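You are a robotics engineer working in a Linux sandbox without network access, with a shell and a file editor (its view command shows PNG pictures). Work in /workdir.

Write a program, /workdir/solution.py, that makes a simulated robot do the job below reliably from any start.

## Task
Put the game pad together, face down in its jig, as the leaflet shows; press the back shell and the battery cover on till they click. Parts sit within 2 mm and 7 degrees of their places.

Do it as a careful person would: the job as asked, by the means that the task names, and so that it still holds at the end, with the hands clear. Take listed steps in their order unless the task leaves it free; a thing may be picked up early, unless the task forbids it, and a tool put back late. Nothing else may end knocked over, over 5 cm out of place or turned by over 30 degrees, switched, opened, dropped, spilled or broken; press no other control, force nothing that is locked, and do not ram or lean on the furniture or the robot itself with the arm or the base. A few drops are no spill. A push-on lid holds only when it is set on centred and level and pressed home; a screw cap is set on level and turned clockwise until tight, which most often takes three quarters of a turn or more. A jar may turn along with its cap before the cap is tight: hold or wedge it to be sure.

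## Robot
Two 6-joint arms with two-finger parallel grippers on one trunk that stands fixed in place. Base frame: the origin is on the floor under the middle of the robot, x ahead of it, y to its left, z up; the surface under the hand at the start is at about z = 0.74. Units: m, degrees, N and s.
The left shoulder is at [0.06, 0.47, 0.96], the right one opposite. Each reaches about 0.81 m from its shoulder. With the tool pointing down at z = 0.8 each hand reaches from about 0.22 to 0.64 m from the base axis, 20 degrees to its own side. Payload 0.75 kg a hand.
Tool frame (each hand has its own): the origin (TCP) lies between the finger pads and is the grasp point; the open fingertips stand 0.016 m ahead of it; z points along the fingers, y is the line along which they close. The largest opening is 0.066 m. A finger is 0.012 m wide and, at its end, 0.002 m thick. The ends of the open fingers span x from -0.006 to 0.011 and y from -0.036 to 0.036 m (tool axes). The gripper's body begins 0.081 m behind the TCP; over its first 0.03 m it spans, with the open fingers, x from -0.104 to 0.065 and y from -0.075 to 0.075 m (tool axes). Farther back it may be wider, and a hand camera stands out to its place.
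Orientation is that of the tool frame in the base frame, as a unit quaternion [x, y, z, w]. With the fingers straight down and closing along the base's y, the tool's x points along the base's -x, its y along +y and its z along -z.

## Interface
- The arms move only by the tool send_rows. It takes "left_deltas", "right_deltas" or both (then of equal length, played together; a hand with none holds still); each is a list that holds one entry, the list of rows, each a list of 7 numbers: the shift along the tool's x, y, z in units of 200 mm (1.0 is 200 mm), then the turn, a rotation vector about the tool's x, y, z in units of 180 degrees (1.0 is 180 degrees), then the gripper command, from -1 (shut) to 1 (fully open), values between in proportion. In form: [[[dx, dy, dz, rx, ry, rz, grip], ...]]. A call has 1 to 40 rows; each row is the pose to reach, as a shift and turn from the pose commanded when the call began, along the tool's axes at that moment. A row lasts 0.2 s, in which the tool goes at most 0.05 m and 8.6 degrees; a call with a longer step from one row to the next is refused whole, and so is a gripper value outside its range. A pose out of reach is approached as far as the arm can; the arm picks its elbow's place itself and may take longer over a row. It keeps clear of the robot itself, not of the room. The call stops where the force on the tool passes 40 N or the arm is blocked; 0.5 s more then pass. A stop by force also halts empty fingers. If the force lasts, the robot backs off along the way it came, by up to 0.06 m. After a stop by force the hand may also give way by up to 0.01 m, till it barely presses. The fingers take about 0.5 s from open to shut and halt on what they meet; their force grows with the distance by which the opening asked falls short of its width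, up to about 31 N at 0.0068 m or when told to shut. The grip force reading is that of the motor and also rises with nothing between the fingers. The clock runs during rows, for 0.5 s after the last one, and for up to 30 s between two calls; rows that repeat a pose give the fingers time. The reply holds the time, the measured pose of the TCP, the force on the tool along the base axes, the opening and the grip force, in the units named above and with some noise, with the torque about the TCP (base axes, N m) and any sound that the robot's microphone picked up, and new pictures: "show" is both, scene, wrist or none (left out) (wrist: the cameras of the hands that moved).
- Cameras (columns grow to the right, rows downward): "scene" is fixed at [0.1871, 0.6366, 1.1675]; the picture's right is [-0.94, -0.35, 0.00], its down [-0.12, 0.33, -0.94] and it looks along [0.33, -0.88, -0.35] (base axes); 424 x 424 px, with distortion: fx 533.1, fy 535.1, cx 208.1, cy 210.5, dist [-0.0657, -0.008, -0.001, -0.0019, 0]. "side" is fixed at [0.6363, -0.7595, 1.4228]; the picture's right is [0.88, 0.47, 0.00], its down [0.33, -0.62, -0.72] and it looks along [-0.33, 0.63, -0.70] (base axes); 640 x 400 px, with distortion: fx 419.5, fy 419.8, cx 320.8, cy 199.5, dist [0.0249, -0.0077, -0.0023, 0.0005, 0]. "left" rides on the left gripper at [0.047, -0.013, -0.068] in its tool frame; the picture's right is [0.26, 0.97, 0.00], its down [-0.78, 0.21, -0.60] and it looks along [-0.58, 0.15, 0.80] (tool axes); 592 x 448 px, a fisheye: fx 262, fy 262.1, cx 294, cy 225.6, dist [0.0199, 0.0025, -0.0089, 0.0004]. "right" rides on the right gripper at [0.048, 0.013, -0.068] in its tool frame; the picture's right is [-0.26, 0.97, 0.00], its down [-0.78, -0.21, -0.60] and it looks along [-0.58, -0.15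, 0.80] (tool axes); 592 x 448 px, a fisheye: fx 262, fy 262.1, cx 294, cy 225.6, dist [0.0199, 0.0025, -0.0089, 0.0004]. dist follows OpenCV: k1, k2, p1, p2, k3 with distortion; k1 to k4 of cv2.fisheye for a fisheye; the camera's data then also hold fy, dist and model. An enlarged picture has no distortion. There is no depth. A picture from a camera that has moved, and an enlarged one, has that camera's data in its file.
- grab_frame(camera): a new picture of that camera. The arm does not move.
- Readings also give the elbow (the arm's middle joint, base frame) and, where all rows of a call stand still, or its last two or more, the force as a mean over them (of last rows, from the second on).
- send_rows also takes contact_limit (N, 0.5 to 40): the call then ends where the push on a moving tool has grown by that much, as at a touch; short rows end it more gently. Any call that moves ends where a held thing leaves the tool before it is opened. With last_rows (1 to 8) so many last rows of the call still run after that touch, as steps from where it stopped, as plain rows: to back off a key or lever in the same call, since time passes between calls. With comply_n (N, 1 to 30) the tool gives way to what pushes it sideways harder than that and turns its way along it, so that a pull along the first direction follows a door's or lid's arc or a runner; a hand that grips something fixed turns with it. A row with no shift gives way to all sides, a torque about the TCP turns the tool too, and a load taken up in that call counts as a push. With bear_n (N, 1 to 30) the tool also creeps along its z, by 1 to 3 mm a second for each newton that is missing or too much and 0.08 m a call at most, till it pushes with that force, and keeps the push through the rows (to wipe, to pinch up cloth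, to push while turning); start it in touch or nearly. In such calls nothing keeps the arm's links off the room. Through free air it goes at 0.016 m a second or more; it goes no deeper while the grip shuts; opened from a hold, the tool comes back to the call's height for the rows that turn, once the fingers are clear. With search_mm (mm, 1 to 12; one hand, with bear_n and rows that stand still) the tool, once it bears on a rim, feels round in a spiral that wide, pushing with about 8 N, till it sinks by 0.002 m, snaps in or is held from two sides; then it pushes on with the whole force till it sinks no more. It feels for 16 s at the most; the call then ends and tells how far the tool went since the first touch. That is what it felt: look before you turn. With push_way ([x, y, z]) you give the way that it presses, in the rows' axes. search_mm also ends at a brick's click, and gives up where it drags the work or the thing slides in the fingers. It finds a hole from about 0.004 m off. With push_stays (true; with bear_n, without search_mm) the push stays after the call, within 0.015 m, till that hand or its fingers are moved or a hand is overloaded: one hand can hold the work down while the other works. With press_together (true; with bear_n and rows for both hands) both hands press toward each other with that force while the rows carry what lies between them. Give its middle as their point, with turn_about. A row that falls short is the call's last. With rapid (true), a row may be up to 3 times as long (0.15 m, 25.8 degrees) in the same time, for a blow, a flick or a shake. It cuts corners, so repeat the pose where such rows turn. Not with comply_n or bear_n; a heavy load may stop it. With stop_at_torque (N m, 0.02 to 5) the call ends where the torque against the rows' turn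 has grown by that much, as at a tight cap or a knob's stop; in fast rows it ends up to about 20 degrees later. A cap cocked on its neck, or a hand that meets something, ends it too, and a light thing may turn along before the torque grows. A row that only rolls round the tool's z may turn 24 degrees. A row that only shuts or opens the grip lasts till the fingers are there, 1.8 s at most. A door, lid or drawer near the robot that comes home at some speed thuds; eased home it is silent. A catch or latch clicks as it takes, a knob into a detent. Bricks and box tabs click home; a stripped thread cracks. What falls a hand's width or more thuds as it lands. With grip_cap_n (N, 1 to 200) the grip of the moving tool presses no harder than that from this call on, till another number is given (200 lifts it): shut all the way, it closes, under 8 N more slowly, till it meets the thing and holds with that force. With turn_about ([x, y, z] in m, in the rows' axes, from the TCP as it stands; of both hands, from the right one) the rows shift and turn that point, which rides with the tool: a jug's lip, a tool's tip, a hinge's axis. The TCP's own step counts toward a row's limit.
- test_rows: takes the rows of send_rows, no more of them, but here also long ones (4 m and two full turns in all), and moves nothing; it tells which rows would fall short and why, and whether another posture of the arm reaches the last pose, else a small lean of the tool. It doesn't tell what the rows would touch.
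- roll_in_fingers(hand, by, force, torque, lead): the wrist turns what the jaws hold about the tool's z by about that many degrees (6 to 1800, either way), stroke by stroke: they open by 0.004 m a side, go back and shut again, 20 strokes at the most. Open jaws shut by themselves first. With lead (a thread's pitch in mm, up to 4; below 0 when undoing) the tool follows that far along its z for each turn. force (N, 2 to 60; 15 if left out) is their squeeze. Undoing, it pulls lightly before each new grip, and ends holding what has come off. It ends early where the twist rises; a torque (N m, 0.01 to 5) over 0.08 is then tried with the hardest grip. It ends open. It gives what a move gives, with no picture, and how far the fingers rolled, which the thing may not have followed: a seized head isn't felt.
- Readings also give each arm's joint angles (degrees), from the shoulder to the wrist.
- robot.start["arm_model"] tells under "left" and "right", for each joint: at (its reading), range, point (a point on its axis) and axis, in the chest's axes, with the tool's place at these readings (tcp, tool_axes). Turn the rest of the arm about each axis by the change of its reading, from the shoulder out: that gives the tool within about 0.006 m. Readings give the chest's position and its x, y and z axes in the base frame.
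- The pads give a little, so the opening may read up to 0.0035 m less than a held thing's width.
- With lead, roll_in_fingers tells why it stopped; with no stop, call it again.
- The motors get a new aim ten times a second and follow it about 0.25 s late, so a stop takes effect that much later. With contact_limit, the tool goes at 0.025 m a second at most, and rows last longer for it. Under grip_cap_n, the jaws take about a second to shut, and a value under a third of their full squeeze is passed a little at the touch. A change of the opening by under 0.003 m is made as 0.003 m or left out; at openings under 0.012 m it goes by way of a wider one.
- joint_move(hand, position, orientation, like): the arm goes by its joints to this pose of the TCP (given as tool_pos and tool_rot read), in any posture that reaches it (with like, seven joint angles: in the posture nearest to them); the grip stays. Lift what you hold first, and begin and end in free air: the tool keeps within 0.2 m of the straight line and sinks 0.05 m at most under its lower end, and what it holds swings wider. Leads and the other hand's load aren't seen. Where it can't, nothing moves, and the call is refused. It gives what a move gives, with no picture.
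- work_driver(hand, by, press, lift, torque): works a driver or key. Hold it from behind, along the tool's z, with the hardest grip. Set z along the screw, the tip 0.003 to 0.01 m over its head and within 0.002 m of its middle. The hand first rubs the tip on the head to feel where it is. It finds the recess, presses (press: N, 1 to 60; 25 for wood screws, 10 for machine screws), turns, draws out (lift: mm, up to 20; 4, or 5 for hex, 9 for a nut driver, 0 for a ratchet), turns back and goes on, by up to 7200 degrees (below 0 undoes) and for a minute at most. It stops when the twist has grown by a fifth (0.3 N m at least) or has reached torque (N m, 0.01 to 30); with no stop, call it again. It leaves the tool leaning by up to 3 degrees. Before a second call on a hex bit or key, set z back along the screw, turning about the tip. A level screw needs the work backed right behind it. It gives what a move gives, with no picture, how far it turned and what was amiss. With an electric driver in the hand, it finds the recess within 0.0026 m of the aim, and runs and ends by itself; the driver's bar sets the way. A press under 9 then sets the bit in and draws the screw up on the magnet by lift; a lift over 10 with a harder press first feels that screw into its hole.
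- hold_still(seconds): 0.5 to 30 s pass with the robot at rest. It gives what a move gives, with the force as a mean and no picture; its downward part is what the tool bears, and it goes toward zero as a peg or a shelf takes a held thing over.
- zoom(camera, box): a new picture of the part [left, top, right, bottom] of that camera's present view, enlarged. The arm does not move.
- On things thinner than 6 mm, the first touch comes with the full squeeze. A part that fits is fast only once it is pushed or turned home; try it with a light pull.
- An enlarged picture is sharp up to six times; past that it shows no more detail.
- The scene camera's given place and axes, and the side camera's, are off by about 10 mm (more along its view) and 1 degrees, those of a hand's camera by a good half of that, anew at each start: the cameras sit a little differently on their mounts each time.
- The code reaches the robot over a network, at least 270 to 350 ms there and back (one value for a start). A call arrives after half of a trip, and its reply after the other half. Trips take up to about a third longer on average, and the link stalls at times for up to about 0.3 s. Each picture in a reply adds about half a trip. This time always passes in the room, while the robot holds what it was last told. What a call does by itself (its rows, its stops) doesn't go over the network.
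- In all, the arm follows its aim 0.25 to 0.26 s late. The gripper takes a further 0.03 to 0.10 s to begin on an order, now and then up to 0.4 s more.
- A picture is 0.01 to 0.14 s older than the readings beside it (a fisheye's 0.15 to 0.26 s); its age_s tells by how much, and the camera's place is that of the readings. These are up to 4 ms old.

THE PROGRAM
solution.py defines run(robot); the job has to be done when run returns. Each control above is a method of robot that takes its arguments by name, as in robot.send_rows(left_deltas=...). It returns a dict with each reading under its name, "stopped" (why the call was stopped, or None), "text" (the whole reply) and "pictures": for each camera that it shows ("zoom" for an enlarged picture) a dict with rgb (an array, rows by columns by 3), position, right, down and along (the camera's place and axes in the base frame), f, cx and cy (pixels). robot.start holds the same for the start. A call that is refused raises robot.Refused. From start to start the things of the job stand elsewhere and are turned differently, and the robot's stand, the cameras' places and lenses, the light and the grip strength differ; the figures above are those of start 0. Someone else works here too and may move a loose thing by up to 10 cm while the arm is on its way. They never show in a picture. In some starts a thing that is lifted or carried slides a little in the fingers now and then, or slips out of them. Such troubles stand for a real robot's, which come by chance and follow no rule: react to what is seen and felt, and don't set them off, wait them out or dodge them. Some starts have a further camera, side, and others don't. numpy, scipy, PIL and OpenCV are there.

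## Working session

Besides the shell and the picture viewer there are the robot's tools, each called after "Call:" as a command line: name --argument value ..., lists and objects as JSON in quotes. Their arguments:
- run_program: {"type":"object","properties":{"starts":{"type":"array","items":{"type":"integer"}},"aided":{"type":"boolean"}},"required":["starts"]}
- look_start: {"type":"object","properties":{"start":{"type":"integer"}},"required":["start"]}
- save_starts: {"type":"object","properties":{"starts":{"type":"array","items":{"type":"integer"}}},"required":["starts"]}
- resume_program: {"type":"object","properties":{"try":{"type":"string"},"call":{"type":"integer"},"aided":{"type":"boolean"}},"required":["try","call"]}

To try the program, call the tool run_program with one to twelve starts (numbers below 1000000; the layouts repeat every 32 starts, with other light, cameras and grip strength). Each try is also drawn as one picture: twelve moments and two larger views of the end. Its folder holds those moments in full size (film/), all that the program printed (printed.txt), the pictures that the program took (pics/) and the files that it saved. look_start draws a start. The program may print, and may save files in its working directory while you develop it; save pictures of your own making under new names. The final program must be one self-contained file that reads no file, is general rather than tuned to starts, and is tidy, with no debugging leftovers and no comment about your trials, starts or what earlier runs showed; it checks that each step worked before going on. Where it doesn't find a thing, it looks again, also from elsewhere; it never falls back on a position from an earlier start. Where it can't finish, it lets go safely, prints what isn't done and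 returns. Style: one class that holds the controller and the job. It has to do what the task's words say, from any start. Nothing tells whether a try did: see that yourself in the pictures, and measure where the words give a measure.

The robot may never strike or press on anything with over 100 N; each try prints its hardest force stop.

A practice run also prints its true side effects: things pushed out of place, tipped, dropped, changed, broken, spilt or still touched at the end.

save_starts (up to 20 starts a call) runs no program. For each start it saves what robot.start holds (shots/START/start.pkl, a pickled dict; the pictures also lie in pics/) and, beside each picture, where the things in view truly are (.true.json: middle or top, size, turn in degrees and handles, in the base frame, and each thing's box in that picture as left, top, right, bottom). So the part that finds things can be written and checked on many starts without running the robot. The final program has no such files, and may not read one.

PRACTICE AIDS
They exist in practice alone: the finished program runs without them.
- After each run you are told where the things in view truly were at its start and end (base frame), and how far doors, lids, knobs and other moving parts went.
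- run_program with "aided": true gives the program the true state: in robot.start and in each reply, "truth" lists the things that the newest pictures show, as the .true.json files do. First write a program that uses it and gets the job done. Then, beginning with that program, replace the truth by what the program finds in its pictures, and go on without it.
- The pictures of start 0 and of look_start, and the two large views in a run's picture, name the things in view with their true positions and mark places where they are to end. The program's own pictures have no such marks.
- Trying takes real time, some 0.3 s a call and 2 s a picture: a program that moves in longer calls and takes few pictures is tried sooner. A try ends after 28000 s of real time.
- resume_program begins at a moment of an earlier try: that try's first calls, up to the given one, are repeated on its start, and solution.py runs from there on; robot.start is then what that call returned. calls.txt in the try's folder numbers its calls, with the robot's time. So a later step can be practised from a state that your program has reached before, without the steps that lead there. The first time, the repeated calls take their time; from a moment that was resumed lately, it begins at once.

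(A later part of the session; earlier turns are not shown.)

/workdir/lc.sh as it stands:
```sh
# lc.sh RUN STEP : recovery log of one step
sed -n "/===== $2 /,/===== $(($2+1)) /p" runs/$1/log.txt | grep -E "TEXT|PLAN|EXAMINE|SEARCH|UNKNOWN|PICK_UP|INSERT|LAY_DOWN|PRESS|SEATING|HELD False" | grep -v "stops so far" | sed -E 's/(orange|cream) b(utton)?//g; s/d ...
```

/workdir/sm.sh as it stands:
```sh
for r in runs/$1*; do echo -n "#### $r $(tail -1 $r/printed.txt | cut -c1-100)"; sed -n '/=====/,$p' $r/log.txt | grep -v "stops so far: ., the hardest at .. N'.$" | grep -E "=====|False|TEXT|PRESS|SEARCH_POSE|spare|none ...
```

Call:
run_program --starts '[352,355,356,358,360,361,363,365,366,367,368,370]'

```text
start 352: the program ran to its end; ended at 916 s after 367 calls; force stops 0; side effects: none; picture: runs/058_start352/film.png
truly, at the start (base frame, m): orange pad button middle [0.443, -0.268, 0.746], turned 130.0 degrees; cream pad button middle [0.396, -0.19, 0.746], turned 77.0 degrees; cream pad button middle [0.342, -0.079, 0.746], turned -178.0 degrees; orange pad button middle [0.392, -0.101, 0.746], turned 5.0 degrees; direction key middle [0.445, -0.337, 0.746], turned -120.0 degrees; start key strip middle [0.298, 0.009, 0.745], turned 23.0 degrees; contact rubber middle [0.492, 0.122, 0.756], turned -117.0 degrees; contact rubber middle [0.457, 0.054, 0.756], turned -117.0 degrees; pad circuit board middle [0.529, 0.06, 0.758], turned -117.0 degrees; battery pack middle [0.362, -0.416, 0.744], turned 24.0 degrees; back shell middle [0.558, -0.349, 0.749], turned 78.0 degrees; battery cover middle [0.345, -0.277, 0.746], turned -60.0 degrees; alcohol bottle middle [0.375, -0.532, 0.783], turned -80.0 degrees; polish bottle middle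 [0.3, -0.532, 0.776], turned -95.0 degrees; swab tube middle [0.455, -0.531, 0.783], turned -85.0 degrees; contact spray can middle [0.535, -0.53, 0.792], turned -105.0 degrees
truly, at the end (base frame, m): orange pad button middle [0.463, -0.192, 0.753], turned 173.0 degrees; cream pad button middle [0.475, -0.204, 0.753], turned 34.0 degrees; cream pad button middle [0.487, -0.192, 0.753], turned 77.0 degrees; orange pad button middle [0.475, -0.18, 0.753], turned -26.0 degrees; direction key middle [0.475, -0.108, 0.753], turned -90.0 degrees; start key strip middle [0.469, -0.15, 0.753], turned -90.0 degrees; contact rubber middle [0.476, -0.108, 0.761], turned 180.0 degrees; contact rubber middle [0.475, -0.192, 0.761], turned -90.0 degrees; pad circuit board middle [0.475, -0.15, 0.766], turned -90.0 degrees; battery pack middle [0.475, -0.15, 0.778], turned 90.0 degrees; back shell middle [0.475, -0.15, 0.768], turned 90.0 degrees; battery cover middle [0.475, -0.15, 0.779], turned -90.0 degrees; yellow lead middle [0.372, 0.331, 0.743]; polish bottle middle [0.3, -0.532, 0.776], turned -95.0 degrees; alcohol bottle middle [0.375, -0.532, 0.783], turned -80.0 degrees; swab tube middle [0.455, -0.531, 0.783], turned -85.0 degrees
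done 907.8

start 355: the program ran to its end; ended at 1095 s after 441 calls; force stops 0; side effects: none; picture: runs/058_start355/film.png
truly, at the start (base frame, m): orange pad button middle [0.588, 0.037, 0.746], turned 149.0 degrees; cream pad button middle [0.671, -0.364, 0.746], turned -62.0 degrees; cream pad button middle [0.351, -0.114, 0.746], turned -8.0 degrees; orange pad button middle [0.422, -0.236, 0.746], turned -84.0 degrees; direction key middle [0.403, 0.134, 0.746], turned 104.0 degrees; start key strip middle [0.602, -0.138, 0.745], turned -158.0 degrees; contact rubber middle [0.501, 0.185, 0.756], turned -78.0 degrees; contact rubber middle [0.518, 0.111, 0.756], turned -78.0 degrees; pad circuit board middle [0.569, 0.161, 0.758], turned -78.0 degrees; battery pack middle [0.403, -0.3, 0.744], turned 35.0 degrees; back shell middle [0.537, -0.281, 0.749], turned 4.0 degrees; battery cover middle [0.412, 0.056, 0.746], turned 126.0 degrees; ribbed rest middle [0.54, 0.155, 0.747], turned -78.0 degrees; front shell middle [0.525, -0.1, 0.759], turned -90.0 degrees; yellow lead middle [0.422, 0.381, 0.743]; polish bottle middle [0.35, -0.482, 0.776], turned -95.0 degrees
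truly, at the end (base frame, m): orange pad button middle [0.513, -0.142, 0.753], turned 163.0 degrees; cream pad button middle [0.525, -0.154, 0.753], turned 4.0 degrees; cream pad button middle [0.537, -0.142, 0.753], turned -2.0 degrees; orange pad button middle [0.525, -0.13, 0.753], turned -96.0 degrees; direction key middle [0.525, -0.058, 0.753], turned 90.0 degrees; start key strip middle [0.519, -0.1, 0.753], turned -89.0 degrees; contact rubber middle [0.525, -0.058, 0.761], turned -179.0 degrees; contact rubber middle [0.525, -0.142, 0.761], turned -90.0 degrees; pad circuit board middle [0.525, -0.1, 0.766], turned -90.0 degrees; battery pack middle [0.525, -0.1, 0.778], turned 90.0 degrees; back shell middle [0.525, -0.1, 0.768], turned 90.0 degrees; battery cover middle [0.525, -0.1, 0.779], turned 90.0 degrees; polish bottle middle [0.35, -0.482, 0.776], turned -95.0 degrees; yellow lead middle [0.422, 0.381, 0.743]; alcohol bottle middle [0.425, -0.482, 0.783], turned -80.0 degrees; swab tube middle [0.505, -0.481, 0.783], turned -85.0 degrees
done 1085.8

start 356: the program ran to its end; ended at 977 s after 383 calls; force stops 0; side effects: none; picture: runs/058_start356/film.png
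truly, at the start (base frame, m): orange pad button middle [0.331, -0.084, 0.746], turned 38.0 degrees; cream pad button middle [0.341, -0.278, 0.746], turned 30.0 degrees; cream pad button middle [0.305, -0.001, 0.746], turned 51.0 degrees; orange pad button middle [0.374, -0.169, 0.746], turned 15.0 degrees; direction key middle [0.358, 0.132, 0.746], turned 106.0 degrees; start key strip middle [0.323, -0.034, 0.745], turned -171.0 degrees; contact rubber middle [0.463, 0.213, 0.756], turned -89.0 degrees; contact rubber middle [0.464, 0.137, 0.756], turned -89.0 degrees; pad circuit board middle [0.525, 0.176, 0.758], turned -89.0 degrees; battery pack middle [0.383, 0.006, 0.744], turned -136.0 degrees; back shell middle [0.471, -0.25, 0.749], turned 97.0 degrees; battery cover middle [0.568, -0.013, 0.746], turned 47.0 degrees; front shell middle [0.475, -0.05, 0.759], turned -90.0 degrees; ribbed rest middle [0.495, 0.175, 0.747], turned -89.0 degrees; alcohol bottle middle [0.375, -0.432, 0.783], turned -80.0 degrees; polish bottle middle [0.3, -0.432, 0.776], turned -95.0 degrees
truly, at the end (base frame, m): orange pad button middle [0.475, -0.08, 0.753], turned -4.0 degrees; cream pad button middle [0.487, -0.092, 0.753], turned 26.0 degrees; cream pad button middle [0.475, -0.104, 0.753], turned 60.0 degrees; orange pad button middle [0.463, -0.092, 0.753], turned 21.0 degrees; direction key middle [0.475, -0.008, 0.753], turned 0.0 degrees; start key strip middle [0.469, -0.05, 0.753], turned 90.0 degrees; contact rubber middle [0.475, -0.092, 0.761], turned -90.0 degrees; contact rubber middle [0.475, -0.008, 0.761], turned -180.0 degrees; pad circuit board middle [0.475, -0.05, 0.766], turned -90.0 degrees; battery pack middle [0.475, -0.05, 0.778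], turned -90.0 degrees; back shell middle [0.475, -0.05, 0.768], turned 90.0 degrees; battery cover middle [0.475, -0.05, 0.779], turned 90.0 degrees; polish bottle middle [0.3, -0.432, 0.776], turned -95.0 degrees; alcohol bottle middle [0.375, -0.432, 0.783], turned -80.0 degrees; yellow lead middle [0.372, 0.431, 0.743]; swab tube middle [0.455, -0.431, 0.783], turned -85.0 degrees
done 967.2

start 358: the program ran to its end; ended at 840 s after 340 calls; force stops 0; side effects: none; picture: runs/058_start358/film.png
truly, at the start (base frame, m): orange pad button middle [0.355, -0.115, 0.746], turned 148.0 degrees; cream pad button middle [0.376, 0.181, 0.746], turned -37.0 degrees; cream pad button middle [0.292, -0.064, 0.746], turned -71.0 degrees; orange pad button middle [0.291, -0.105, 0.746], turned -25.0 degrees; direction key middle [0.342, 0.044, 0.746], turned 159.0 degrees; start key strip middle [0.444, 0.148, 0.745], turned 91.0 degrees; contact rubber middle [0.516, 0.256, 0.756], turned -88.0 degrees; contact rubber middle [0.52, 0.18, 0.756], turned -88.0 degrees; pad circuit board middle [0.579, 0.22, 0.758], turned -88.0 degrees; battery pack middle [0.573, 0.055, 0.744], turned -10.0 degrees; back shell middle [0.492, -0.276, 0.749], turned 152.0 degrees; battery cover middle [0.403, 0.244, 0.746], turned 131.0 degrees; front shell middle [0.475, 0.0, 0.759], turned -90.0 degrees; ribbed rest middle [0.549, 0.219, 0.747], turned -88.0 degrees; alcohol bottle middle [0.375, -0.382, 0.783], turned -80.0 degrees; polish bottle middle [0.3, -0.382, 0.776], turned -95.0 degrees
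truly, at the end (base frame, m): orange pad button middle [0.463, -0.042, 0.753], turned -152.0 degrees; cream pad button middle [0.475, -0.054, 0.753], turned 9.0 degrees; cream pad button middle [0.487, -0.042, 0.753], turned -105.0 degrees; orange pad button middle [0.475, -0.03, 0.753], turned -117.0 degrees; direction key middle [0.475, 0.042, 0.753], turned 90.0 degrees; start key strip middle [0.469, 0.0, 0.753], turned 90.0 degrees; contact rubber middle [0.475, 0.042, 0.761], turned -180.0 degrees; contact rubber middle [0.475, -0.042, 0.761], turned -90.0 degrees; pad circuit board middle [0.475, 0.0, 0.766], turned -90.0 degrees; battery pack middle [0.475, 0.0, 0.778], turned -90.0 degrees; back shell middle [0.475, 0.0, 0.768], turned -90.0 degrees; battery cover middle [0.475, 0.0, 0.779], turned 90.0 degrees; polish bottle middle [0.3, -0.382, 0.776], turned -95.0 degrees; alcohol bottle middle [0.375, -0.382, 0.783], turned -80.0 degrees; swab tube middle [0.455, -0.381, 0.783], turned -85.0 degrees; yellow lead middle [0.372, 0.481, 0.743]
done 830.7

start 360: the program ran to its end; ended at 1043 s after 437 calls; force stops 0; side effects: none; picture: runs/058_start360/film.png
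truly, at the start (base frame, m): orange pad button middle [0.519, -0.125, 0.746], turned 160.0 degrees; cream pad button middle [0.551, -0.171, 0.746], turned -175.0 degrees; cream pad button middle [0.433, 0.012, 0.746], turned -153.0 degrees; orange pad button middle [0.482, 0.151, 0.746], turned 76.0 degrees; direction key middle [0.444, -0.065, 0.746], turned -105.0 degrees; start key strip middle [0.349, 0.017, 0.745], turned 78.0 degrees; contact rubber middle [0.552, 0.254, 0.756], turned -93.0 degrees; contact rubber middle [0.549, 0.178, 0.756], turned -93.0 degrees; pad circuit board middle [0.611, 0.213, 0.758], turned -93.0 degrees; battery pack middle [0.363, 0.153, 0.744], turned -157.0 degrees; back shell middle [0.616, -0.143, 0.749], turned 91.0 degrees; battery cover middle [0.39, -0.158, 0.746], turned 175.0 degrees; front shell middle [0.525, 0.0, 0.759], turned -90.0 degrees; ribbed rest middle [0.581, 0.214, 0.747], turned -93.0 degrees; polish bottle middle [0.35, -0.382, 0.776], turned -95.0 degrees; alcohol bottle middle [0.425, -0.382, 0.783], turned -80.0 degrees
truly, at the end (base frame, m): orange pad button middle [0.513, -0.042, 0.753], turned 175.0 degrees; cream pad button middle [0.525, -0.054, 0.753], turned -161.0 degrees; cream pad button middle [0.537, -0.042, 0.753], turned -92.0 degrees; orange pad button middle [0.525, -0.03, 0.753], turned 121.0 degrees; direction key middle [0.525, 0.042, 0.753], turned -90.0 degrees; start key strip middle [0.519, 0.0, 0.753], turned 89.0 degrees; contact rubber middle [0.525, 0.042, 0.761], turned 180.0 degrees; contact rubber middle [0.525, -0.042, 0.761], turned -90.0 degrees; pad circuit board middle [0.525, 0.0, 0.766], turned -90.0 degrees; battery pack middle [0.525, 0.0, 0.778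], turned 90.0 degrees; back shell middle [0.525, 0.0, 0.768], turned 90.0 degrees; battery cover middle [0.525, 0.0, 0.779], turned -90.0 degrees; polish bottle middle [0.35, -0.382, 0.776], turned -95.0 degrees; alcohol bottle middle [0.425, -0.382, 0.783], turned -80.0 degrees; swab tube middle [0.505, -0.381, 0.783], turned -85.0 degrees; yellow lead middle [0.422, 0.481, 0.743]
done 1033.7

start 361: the program ran to its end; ended at 941 s after 383 calls; force stops 0; side effects: none; picture: runs/058_start361/film.png
truly, at the start (base frame, m): orange pad button middle [0.342, 0.035, 0.746], turned 94.0 degrees; cream pad button middle [0.401, -0.094, 0.746], turned -21.0 degrees; cream pad button middle [0.325, -0.032, 0.746], turned 127.0 degrees; orange pad button middle [0.351, -0.222, 0.746], turned -109.0 degrees; direction key middle [0.393, -0.176, 0.746], turned 76.0 degrees; start key strip middle [0.37, -0.04, 0.745], turned 47.0 degrees; contact rubber middle [0.502, 0.17, 0.756], turned -86.0 degrees; contact rubber middle [0.507, 0.094, 0.756], turned -86.0 degrees; pad circuit board middle [0.565, 0.136, 0.758], turned -86.0 degrees; battery pack middle [0.378, 0.195, 0.744], turned -38.0 degrees; back shell middle [0.544, -0.264, 0.749], turned 53.0 degrees; battery cover middle [0.578, -0.02, 0.746], turned -140.0 degrees; ribbed rest middle [0.535, 0.134, 0.747], turned -86.0 degrees; front shell middle [0.475, -0.05, 0.759], turned -90.0 degrees; yellow lead middle [0.372, 0.431, 0.743]; yellow plug middle [0.484, 0.397, 0.746], turned -90.0 degrees
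truly, at the end (base frame, m): orange pad button middle [0.475, -0.08, 0.753], turned 37.0 degrees; cream pad button middle [0.475, -0.104, 0.753], turned 2.0 degrees; cream pad button middle [0.487, -0.092, 0.753], turned 162.0 degrees; orange pad button middle [0.463, -0.092, 0.753], turned -95.0 degrees; direction key middle [0.475, -0.008, 0.753], turned 0.0 degrees; start key strip middle [0.469, -0.05, 0.753], turned -89.0 degrees; contact rubber middle [0.475, -0.092, 0.761], turned -90.0 degrees; contact rubber middle [0.475, -0.008, 0.761], turned -180.0 degrees; pad circuit board middle [0.475, -0.05, 0.766], turned -90.0 degrees; battery pack middle [0.475, -0.05, 0.778], turned -91.0 degrees; back shell middle [0.475, -0.05, 0.768], turned 90.0 degrees; battery cover middle [0.475, -0.05, 0.779], turned -90.0 degrees; polish bottle middle [0.3, -0.432, 0.776], turned -95.0 degrees; alcohol bottle middle [0.375, -0.432, 0.783], turned -80.0 degrees; yellow lead middle [0.372, 0.431, 0.743]; swab tube middle [0.455, -0.431, 0.783], turned -85.0 degrees
done 931.7

start 363: the program ran to its end; ended at 987 s after 384 calls; force stops 0; side effects: none; picture: runs/058_start363/film.png
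truly, at the start (base frame, m): orange pad button middle [0.402, 0.014, 0.746], turned -110.0 degrees; cream pad button middle [0.288, -0.069, 0.746], turned -142.0 degrees; cream pad button middle [0.362, -0.046, 0.746], turned 33.0 degrees; orange pad button middle [0.439, -0.158, 0.746], turned -93.0 degrees; direction key middle [0.59, 0.014, 0.746], turned -89.0 degrees; start key strip middle [0.336, 0.031, 0.745], turned 95.0 degrees; contact rubber middle [0.52, 0.249, 0.756], turned -99.0 degrees; contact rubber middle [0.508, 0.174, 0.756], turned -99.0 degrees; pad circuit board middle [0.574, 0.202, 0.758], turned -99.0 degrees; battery pack middle [0.357, 0.126, 0.744], turned 141.0 degrees; back shell middle [0.564, -0.205, 0.749], turned 90.0 degrees; battery cover middle [0.348, -0.14, 0.746], turned 107.0 degrees; front shell middle [0.475, 0.0, 0.759], turned -90.0 degrees; alcohol bottle middle [0.375, -0.382, 0.783], turned -80.0 degrees; polish bottle middle [0.3, -0.382, 0.776], turned -95.0 degrees; swab tube middle [0.455, -0.381, 0.783], turned -85.0 degrees
truly, at the end (base frame, m): orange pad button middle [0.463, -0.042, 0.753], turned -98.0 degrees; cream pad button middle [0.487, -0.042, 0.753], turned -173.0 degrees; cream pad button middle [0.475, -0.054, 0.753], turned 49.0 degrees; orange pad button middle [0.475, -0.03, 0.753], turned -150.0 degrees; direction key middle [0.475, 0.042, 0.753], turned 180.0 degrees; start key strip middle [0.469, 0.0, 0.753], turned 90.0 degrees; contact rubber middle [0.475, -0.042, 0.761], turned -91.0 degrees; contact rubber middle [0.475, 0.042, 0.761], turned 180.0 degrees; pad circuit board middle [0.475, 0.0, 0.766], turned -90.0 degrees; battery pack middle [0.475, 0.0, 0.778], turned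 -90.0 degrees; back shell middle [0.475, 0.0, 0.768], turned 90.0 degrees; battery cover middle [0.475, 0.0, 0.779], turned 90.0 degrees; polish bottle middle [0.3, -0.382, 0.776], turned -95.0 degrees; alcohol bottle middle [0.375, -0.382, 0.783], turned -80.0 degrees; swab tube middle [0.455, -0.381, 0.783], turned -85.0 degrees; yellow lead middle [0.372, 0.481, 0.743]
done 977.5

start 365: the program ran to its end; ended at 914 s after 363 calls; force stops 0; side effects: none; picture: runs/058_start365/film.png
truly, at the start (base frame, m): orange pad button middle [0.378, -0.192, 0.746], turned -76.0 degrees; cream pad button middle [0.42, -0.101, 0.746], turned -58.0 degrees; cream pad button middle [0.55, -0.13, 0.746], turned 39.0 degrees; orange pad button middle [0.366, -0.227, 0.746], turned 64.0 degrees; direction key middle [0.384, 0.195, 0.746], turned 92.0 degrees; start key strip middle [0.37, 0.06, 0.745], turned -18.0 degrees; contact rubber middle [0.539, 0.24, 0.756], turned -90.0 degrees; contact rubber middle [0.54, 0.164, 0.756], turned -90.0 degrees; pad circuit board middle [0.601, 0.202, 0.758], turned -90.0 degrees; battery pack middle [0.551, -0.189, 0.744], turned -25.0 degrees; back shell middle [0.579, -0.282, 0.749], turned 11.0 degrees; battery cover middle [0.345, -0.058, 0.746], turned 67.0 degrees; front shell middle [0.525, 0.0, 0.759], turned -90.0 degrees; polish bottle middle [0.35, -0.382, 0.776], turned -95.0 degrees; alcohol bottle middle [0.425, -0.382, 0.783], turned -80.0 degrees; swab tube middle [0.505, -0.381, 0.783], turned -85.0 degrees
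truly, at the end (base frame, m): orange pad button middle [0.525, -0.03, 0.753], turned -44.0 degrees; cream pad button middle [0.537, -0.042, 0.753], turned 16.0 degrees; cream pad button middle [0.525, -0.054, 0.753], turned 100.0 degrees; orange pad button middle [0.513, -0.042, 0.753], turned 105.0 degrees; direction key middle [0.525, 0.042, 0.753], turned -180.0 degrees; start key strip middle [0.519, 0.0, 0.753], turned 91.0 degrees; contact rubber middle [0.525, 0.042, 0.761], turned -180.0 degrees; contact rubber middle [0.525, -0.042, 0.761], turned -90.0 degrees; pad circuit board middle [0.525, 0.0, 0.766], turned -90.0 degrees; battery pack middle [0.525, 0.0, 0.778], turned 90.0 degrees; back shell middle [0.525, 0.0, 0.768], turned 90.0 degrees; battery cover middle [0.525, 0.0, 0.779], turned 90.0 degrees; polish bottle middle [0.35, -0.382, 0.776], turned -95.0 degrees; alcohol bottle middle [0.425, -0.382, 0.783], turned -80.0 degrees; swab tube middle [0.505, -0.381, 0.783], turned -85.0 degrees; yellow lead middle [0.422, 0.481, 0.743]
done 904.8

start 366: the program ran to its end; ended at 942 s after 362 calls; force stops 0; side effects: none; picture: runs/058_start366/film.png
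truly, at the start (base frame, m): orange pad button middle [0.398, -0.016, 0.746], turned -64.0 degrees; cream pad button middle [0.372, -0.096, 0.746], turned 138.0 degrees; cream pad button middle [0.386, 0.016, 0.746], turned 94.0 degrees; orange pad button middle [0.297, -0.124, 0.746], turned -133.0 degrees; direction key middle [0.505, 0.386, 0.746], turned 116.0 degrees; start key strip middle [0.299, 0.083, 0.745], turned -178.0 degrees; contact rubber middle [0.489, 0.296, 0.756], turned -90.0 degrees; contact rubber middle [0.489, 0.22, 0.756], turned -90.0 degrees; pad circuit board middle [0.55, 0.258, 0.758], turned -90.0 degrees; battery pack middle [0.391, 0.204, 0.744], turned 69.0 degrees; back shell middle [0.529, -0.127, 0.749], turned 29.0 degrees; battery cover middle [0.392, -0.169, 0.746], turned -88.0 degrees; ribbed rest middle [0.52, 0.258, 0.747], turned -90.0 degrees; front shell middle [0.475, 0.05, 0.759], turned -90.0 degrees; yellow plug middle [0.484, 0.497, 0.746], turned -90.0 degrees; yellow lead middle [0.372, 0.531, 0.743]
truly, at the end (base frame, m): orange pad button middle [0.463, 0.008, 0.753], turned -18.0 degrees; cream pad button middle [0.487, 0.008, 0.753], turned 136.0 degrees; cream pad button middle [0.475, -0.004, 0.753], turned 120.0 degrees; orange pad button middle [0.475, 0.02, 0.753], turned -105.0 degrees; direction key middle [0.475, 0.092, 0.753], turned 0.0 degrees; start key strip middle [0.469, 0.05, 0.753], turned -90.0 degrees; contact rubber middle [0.475, 0.092, 0.761], turned -180.0 degrees; contact rubber middle [0.475, 0.008, 0.761], turned -90.0 degrees; pad circuit board middle [0.475, 0.05, 0.766], turned -90.0 degrees; battery pack middle [0.475, 0.05, 0.778], turned 91.0 degrees; back shell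 middle [0.475, 0.05, 0.768], turned 90.0 degrees; battery cover middle [0.475, 0.05, 0.779], turned -90.0 degrees; polish bottle middle [0.3, -0.332, 0.776], turned -95.0 degrees; alcohol bottle middle [0.375, -0.332, 0.783], turned -80.0 degrees; swab tube middle [0.455, -0.331, 0.783], turned -85.0 degrees; contact spray can middle [0.535, -0.33, 0.792], turned -105.0 degrees
done 932.6

start 367: the program ran to its end; ended at 890 s after 372 calls; force stops 0; side effects: none; picture: runs/058_start367/film.png
truly, at the start (base frame, m): orange pad button middle [0.561, -0.173, 0.746], turned 59.0 degrees; cream pad button middle [0.405, -0.086, 0.746], turned -166.0 degrees; cream pad button middle [0.573, -0.092, 0.746], turned -138.0 degrees; orange pad button middle [0.546, -0.242, 0.746], turned 14.0 degrees; direction key middle [0.376, -0.274, 0.746], turned 27.0 degrees; start key strip middle [0.45, -0.421, 0.745], turned -110.0 degrees; contact rubber middle [0.491, 0.111, 0.756], turned -81.0 degrees; contact rubber middle [0.503, 0.036, 0.756], turned -81.0 degrees; pad circuit board middle [0.557, 0.083, 0.758], turned -81.0 degrees; battery pack middle [0.354, -0.126, 0.744], turned 31.0 degrees; back shell middle [0.563, -0.366, 0.749], turned -83.0 degrees; battery cover middle [0.452, -0.284, 0.746], turned -85.0 degrees; front shell middle [0.475, -0.15, 0.759], turned -90.0 degrees; swab tube middle [0.455, -0.531, 0.783], turned -85.0 degrees; ribbed rest middle [0.528, 0.078, 0.747], turned -81.0 degrees; contact spray can middle [0.535, -0.53, 0.792], turned -105.0 degrees
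truly, at the end (base frame, m): orange pad button middle [0.463, -0.192, 0.753], turned 103.0 degrees; cream pad button middle [0.487, -0.192, 0.753], turned 117.0 degrees; cream pad button middle [0.475, -0.204, 0.753], turned -94.0 degrees; orange pad button middle [0.475, -0.18, 0.753], turned 0.0 degrees; direction key middle [0.475, -0.108, 0.753], turned 0.0 degrees; start key strip middle [0.469, -0.15, 0.753], turned -91.0 degrees; contact rubber middle [0.475, -0.108, 0.761], turned 0.0 degrees; contact rubber middle [0.475, -0.192, 0.761], turned -90.0 degrees; pad circuit board middle [0.474, -0.15, 0.766], turned -90.0 degrees; battery pack middle [0.475, -0.15, 0.778], turned 90.0 degrees; back shell middle [0.475, -0.15, 0.768], turned -90.0 degrees; battery cover middle [0.475, -0.15, 0.779], turned -90.0 degrees; yellow lead middle [0.372, 0.331, 0.743]; yellow plug middle [0.484, 0.297, 0.746], turned -90.0 degrees; polish bottle middle [0.3, -0.532, 0.776], turned -95.0 degrees; alcohol bottle middle [0.375, -0.532, 0.783], turned -80.0 degrees
done 882.1

start 368: the program ran to its end; ended at 954 s after 386 calls; force stops 0; side effects: none; picture: runs/058_start368/film.png
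truly, at the start (base frame, m): orange pad button middle [0.404, -0.115, 0.746], turned 150.0 degrees; cream pad button middle [0.401, -0.319, 0.746], turned -113.0 degrees; cream pad button middle [0.457, -0.123, 0.746], turned 173.0 degrees; orange pad button middle [0.641, -0.308, 0.746], turned -73.0 degrees; direction key middle [0.374, 0.063, 0.746], turned 73.0 degrees; start key strip middle [0.636, 0.088, 0.745], turned 120.0 degrees; contact rubber middle [0.502, 0.223, 0.756], turned -97.0 degrees; contact rubber middle [0.492, 0.148, 0.756], turned -97.0 degrees; pad circuit board middle [0.557, 0.178, 0.758], turned -97.0 degrees; battery pack middle [0.44, 0.026, 0.744], turned 58.0 degrees; back shell middle [0.521, -0.271, 0.749], turned 178.0 degrees; battery cover middle [0.381, -0.238, 0.746], turned 28.0 degrees; front shell middle [0.525, -0.05, 0.759], turned -90.0 degrees; polish bottle middle [0.35, -0.432, 0.776], turned -95.0 degrees; alcohol bottle middle [0.425, -0.432, 0.783], turned -80.0 degrees; swab tube middle [0.505, -0.431, 0.783], turned -85.0 degrees
truly, at the end (base frame, m): orange pad button middle [0.525, -0.08, 0.753], turned 73.0 degrees; cream pad button middle [0.537, -0.092, 0.753], turned 2.0 degrees; cream pad button middle [0.525, -0.104, 0.753], turned -170.0 degrees; orange pad button middle [0.513, -0.092, 0.753], turned -14.0 degrees; direction key middle [0.525, -0.008, 0.753], turned 90.0 degrees; start key strip middle [0.519, -0.05, 0.753], turned 92.0 degrees; contact rubber middle [0.525, -0.092, 0.761], turned -90.0 degrees; contact rubber middle [0.525, -0.008, 0.761], turned 0.0 degrees; pad circuit board middle [0.525, -0.05, 0.766], turned -90.0 degrees; battery pack middle [0.525, -0.05, 0.778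], turned 90.0 degrees; back shell middle [0.525, -0.05, 0.768], turned -90.0 degrees; battery cover middle [0.525, -0.05, 0.779], turned -90.0 degrees; polish bottle middle [0.35, -0.432, 0.776], turned -95.0 degrees; alcohol bottle middle [0.425, -0.432, 0.783], turned -80.0 degrees; yellow lead middle [0.422, 0.431, 0.743]; swab tube middle [0.505, -0.431, 0.783], turned -85.0 degrees
done 945.1

start 370: the program ran to its end; ended at 961 s after 416 calls; force stops 0; side effects: none; picture: runs/058_start370/film.png
truly, at the start (base frame, m): orange pad button middle [0.582, -0.133, 0.746], turned -52.0 degrees; cream pad button middle [0.334, -0.252, 0.746], turned 161.0 degrees; cream pad button middle [0.374, -0.039, 0.746], turned -28.0 degrees; orange pad button middle [0.304, -0.274, 0.746], turned 4.0 degrees; direction key middle [0.396, -0.206, 0.746], turned -167.0 degrees; start key strip middle [0.289, -0.088, 0.745], turned 107.0 degrees; contact rubber middle [0.43, 0.142, 0.756], turned -118.0 degrees; contact rubber middle [0.395, 0.075, 0.756], turned -118.0 degrees; pad circuit board middle [0.466, 0.08, 0.758], turned -118.0 degrees; battery pack middle [0.382, -0.138, 0.744], turned 122.0 degrees; back shell middle [0.521, -0.352, 0.749], turned 94.0 degrees; battery cover middle [0.312, -0.163, 0.746], turned 103.0 degrees; front shell middle [0.475, -0.15, 0.759], turned -90.0 degrees; swab tube middle [0.455, -0.531, 0.783], turned -85.0 degrees; contact spray can middle [0.535, -0.53, 0.792], turned -105.0 degrees; alcohol bottle middle [0.375, -0.532, 0.783], turned -80.0 degrees
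truly, at the end (base frame, m): orange pad button middle [0.463, -0.192, 0.753], turned -5.0 degrees; cream pad button middle [0.487, -0.192, 0.753], turned 89.0 degrees; cream pad button middle [0.475, -0.204, 0.753], turned -87.0 degrees; orange pad button middle [0.475, -0.18, 0.753], turned -9.0 degrees; direction key middle [0.475, -0.108, 0.753], turned -180.0 degrees; start key strip middle [0.469, -0.15, 0.753], turned 90.0 degrees; contact rubber middle [0.475, -0.108, 0.761], turned -180.0 degrees; contact rubber middle [0.475, -0.192, 0.761], turned -90.0 degrees; pad circuit board middle [0.477, 0.038, 0.752], turned -123.0 degrees; battery pack middle [0.382, -0.138, 0.744], turned 122.0 degrees; back shell middle [0.521, -0.352, 0.749], turned 94.0 degrees; battery cover middle [0.312, -0.163, 0.746], turned 103.0 degrees; ribbed rest middle [0.439, 0.094, 0.747], turned -118.0 degrees; front shell middle [0.475, -0.15, 0.759], turned -90.0 degrees; yellow lead middle [0.372, 0.331, 0.743]; leaflet middle [0.721, -0.058, 0.873], turned -87.0 degrees
FAILED the board cannot be brought into its place 960.4
```

```bash
cd /workdir; sh sm.sh 058 | sed -E 's/< *[0-9.]+ SEARCH_POSE True[^>]*>/o/g' | cut -c1-330 | grep -E "355|360|370"; sh lc.sh 058_start370 8 3500
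```

```text
#### runs/058_start355 done 1085.8 |dire R op. |star p. |oran p. |oran R ops. |crea opss.pt. |crea pss. |rubb R opp. |rubb Rpp. |boar Rpp. |back pppp.*P. |batt pss. |cove ps.*P. |end 
#### runs/058_start360 done 1033.7 |dire p. |star pp. |oran p. |oran p. |crea ps. |crea op. |rubb p. |rubb Rpp. |boar Rpp. |back ops.*P. |batt ps.pt.pt.pt.pt.pt.pt opp. |cove p.*P. |end 
#### runs/058_start370 FAILED the board cannot be brought into its place 960.4 |dire ps. |star p. |oran op. |oran p. |crea ps. |crea opss. |rubb Rpp. |rubb p. |boar R < 625.9 TEXT ['stopped in row 9 (right hand): the held thing left the t> < 625.9 HELD False 0.0 chg [ 0. -0. 0. -0. -0. 0.] [-140.4 -8.6 42.3 > < 625.9 INSERT Fals
 PLAN board [472 77 754 y62 t0] left c19 w46 l-2 tilt20 spare [350 -20 740 y165 t0]; EX T [471 77 754 y-117 t0]; PLAN board [471 77 754 y-117 t0] right c7.2 w46 l-2 tilt35; PICK_UP T; TEXT ['stopped in row 9 (right hand): the held thing left the tool; the commanded pose is now ; HELD F 0.0 [-140 -8 42 y-16 t0]; INSERT F; PLAN board [472 -12 740 y-106 t0] right c6.3 w46 l0 tilt25; SP F [471 7 747 y65 t17] 0.69 98; EX F [472 -12 740 y-106 t0]; UP board[483 35 754]1.2; PLAN board [483 35 754 y64 t0] right c20 w46 l-2 tilt30 spare [390 -260 740 y-60 t0]; SP T [485 38 749 y-115 t20] 0.97 241; EX T [485 38 749 y-115 t20]; PLAN board [485 38 749 y-115 t20] right c41 w46 l0 tilt35; HELD F 0.0 [-191 3 22 y-24 t20]; PICK_UP F; PLAN board [484 39 752 y-114 t20] right c8.5 w46 l-2 tilt35; EX T [485 38 749 y-115 t20]; PLAN none board [485 38 749 y-115 t20]; UP board[482 36 754]1.2; PLAN board [481 36 754 y64 t0] right c20 w46 l-2 tilt30 spare [390 -260 740 y-60 t0]; SP T [485 38 749 y-115 t20] 0.98 247; EX T [485 38 749 y-115 t20]; PLAN board [485 38 749 y-115 t20] right c41 w46 l0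 tilt35; HELD F 0.0 [-190 3 17 y-25 t20]; PICK_UP F; PLAN board [484 37 752 y-115 t20] right c8.1 w46 l-2 tilt35; EX T [485 37 749 y-117 t20]; PLAN board [485 37 749 y-117 t20] right c41 w46 l0 tilt35; HELD F 0.0 [-190 2 20 y-27 t20]; PICK_UP F; PLAN board [483 38 752 y-117 t20] right c7.6 w46 l-2 tilt35; EX T [485 37 749 y-117 t20]; PLAN board [485 37 749 y-117 t20] right c41 w46 l0 tilt35; HELD F 0.0 [-190 3 20 y-27 t19]; PICK_UP F; PLAN board [484 38 752 y-117 t19] right c7.5 w46 l-2 tilt35; EX T [485 36 749 y-118 t20]; PLAN board [485 36 749 y-118 t20] right c41 w46 l0 tilt35; HELD F 0.0 [-188 2 19 y-28 t20]; PICK_UP F; PLAN board [483 36 752 y-118 t20] right c7.0 w46 l-2 tilt35; EX T [485 36 749 y-119 t20]; PLAN board [485 36 749 y-119 t20] right c41 w46 l0 tilt35; HELD F 0.0 [-187 3 19 y-28 t19]; PICK_UP F; PLAN none board [484 35 740 y-118 t19]; SP T [484 37 748 y-120 t19] 0.96 238; EX T [484 37 748 y-120 t19]; PLAN none board [484 37 748 y-120 t19]; UP board[481 39 754]1.2; PLAN board [480 38 754 y58 t0] right c20 w46 l-2 tilt30 spare [390 -260 740 y-60 t0]; SP T [484 36 749 y-120 t20] 0.96 237; EX T [484 36 749 y-120 t20]; PLAN board [484 36 749 y-120 t20] right c40 w46 l0 tilt35; HELD F 0.0 [-186 -0.1 18 y-30 t21]; PICK_UP F; PLAN board [480 33 752 y-120 t21] right c6.6 w46 l-2 tilt35; EX T [482 35 750 y-124 t21]; PLAN board [482 35 750 y-124 t21] right c39 w46 l0 tilt35; HELD F 0.0 [-188 -0.8 21 y-34 t21]; PICK_UP F; PLAN board [480 36 752 y-124 t21] right c6.6 w46 l-2 tilt35; EX T [482 36 749 y-123 t21]; PLAN none board [482 36 749 y-123 t21];
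```

```bash
cd /workdir; sed -n '/===== 8 /,$p' runs/058_start370/log.txt | grep -v "^ *[0-9.]* fit.*m0.[0-6]" | awk '$1>628 && $1<700' | cut -c1-175 | head -40; ls runs/058_start370/film
```

```text
 630.5   mv r [468. -27. 811.] err [ 0.23 -0.01  1.4 ] [-0.09  0.02 -0.05] F [4.1, 3.9, -0.6] rch 525
 630.5 SEARCH_POSE False [471.1 7.1 747.6 y65.0 t17.8] 0.69 98
 630.5 EXAMINE False [472.2 -12.0 740.7 y-106.5 t0.3]
 639.4   mv r [468. -27. 871.] err [ 0.54 -0.86  2.71] [-0.   -0.29  0.15] F [-4.0, -4.7, -1.5] rch 521
 639.4 UNKNOWN_PARTS board[483  35 754]1.2
 639.4 PLAN board [483.0 35.3 754.2 y64.7 t0.0] right c20.4 w46 l-2 tilt30 off [-15.   0.] spare [390.0 -260.0 740.7 y-60.0 t0.0]
 643.2   mv r [477.  22. 823.] err [-0.54  0.95 -1.02] [-0.07 -0.08  0.24] F [10.0, 10.8, -0.8] rch 543
 643.2 fit174 v85 board m0.90 t0.84 d [ 4.11 -1.03 -1.86] [19.95  0.08  0.29]
 643.2 fit176 v85 board m0.97 t0.84 d [-4.07  1.02 -1.66] [-20.12  -0.14   0.28]
 643.2 SEARCH_POSE True [485.7 38.5 749.7 y-115.0 t20.1] 0.97 241
 643.2 EXAMINE True [485.7 38.5 749.7 y-115.0 t20.1]
 643.2 PLAN board [485.7 38.5 749.7 y-115.0 t20.1] right c41.5 w46 l0 tilt35 off [32. -0.] 
 647.9   mv r [473.   9. 766.] err [-0.44 -0.17  2.52] [ 0.    0.03 -0.11] F [-3.3, -2.2, 0.6] rch 538
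 647.9 fit178 v86 board m0.93 t0.87 d [-0.88  0.02 -0.16] [0.04 0.02 0.14]
 651.4   mv r [474.  10. 752.] err [0.61 0.68 2.94] [ 0.02  0.03 -0.29] F [-0.1, 0.1, 0.2] rch 541
 653.4   cr 4 [0.84 0.76 2.83] [ 0.03 -0.07  0.03] 
 655.4   cr 4 [0.87 0.49 2.86] [ 0.   -0.01 -0.  ] 
 657.5   cr 4 [0.86 0.93 2.79] [-0.03 -0.05  0.01] 
 659.5 PROBE 4 [0.51 0.56 2.79] [-0.08  0.12 -0.05] 
 661.3 PROBE 4 [1.2  0.77 2.71] [-0.09 -0.22  0.25] 
 663.3 PROBE 4 [0.78 0.52 2.69] [-0.22 -0.11 -0.35] 
 665.2 PROBE 4 [0.95 0.56 2.9 ] [-0.2  -0.15 -0.04] 
 667.2 PROBE 4 [1.05 0.45 2.92] [-0.39 -0.27  0.35] 
 669.4 PROBE 4 [1.38 0.77 4.37] [-0.52 -0.48  0.1 ] 
 672.2 SET_GRIP 0 -> 0.0 21.3
 674.7   mv r [475.  10. 770.] err [-0.82 -0.02 -0.71] [-0.17  0.08 -0.02] F [2.6, 1.8, -1.8] rch 540
 674.7 HELD False 0.0 chg [-0.  0.  0.  0. -0. -0.] [-191.4 3.8 22.8 y-24.6 t20.1]
 674.7 PICK_UP False
 676.3 PLAN board [484.7 39.0 752.2 y-114.6 t20.1] right c8.5 w46 l-2 tilt35 off [32. -0.] 
 678.9   mv r [472.  10. 821.] err [ 0.34 -1.11 -0.44] [ 0.17 -0.02  0.07] F [0.2, -0.8, 0.1] rch 538
 678.9 fit179 v87 board m0.97 t0.88 d [-0.43  2.1  -2.66] [-0.18  0.1  -0.46]
 678.9 EXAMINE True [485.8 38.9 749.0 y-115.0 t20.3]
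 678.9 PLAN none board [485.8 38.9 749.0 y-115.0 t20.3]
 684.3   mv r [472.   9. 871.] err [-0.01 -0.57 -1.65] [-0.12  0.28 -0.02] F [-3.5, -5.5, -3.2] rch 533
 684.3 UNKNOWN_PARTS board[482  36 754]1.2
 684.3 PLAN board [481.9 36.2 754.2 y64.7 t0.0] right c20.4 w46 l-2 tilt30 off [-15.   0.] spare [390.0 -260.0 740.7 y-60.0 t0.0]
 688.2   mv r [476.  23. 823.] err [-0.34  0.61  0.71] [-0.11  0.06 -0.05] F [-1.4, -2.0, -0.9] rch 543
 688.2 fit180 v89 board m0.70 t0.44 d [ 0.21  1.98 -0.43] [ 0.07 -0.01  0.33]
 688.2 fit181 v89 board m0.90 t0.84 d [ 3.76 -2.4  -1.88] [20.06  0.05  0.14]
 688.2 fit183 v89 board m0.98 t0.84 d [-3.78  2.4  -1.84] [-20.1   -0.08   0.14]
00_0s.png
01_30s.png
02_71s.png
03_103s.png
04_169s.png
05_221s.png
06_316s.png
07_391s.png
08_544s.png
09_675s.png
10_877s.png
11_961s.png
```

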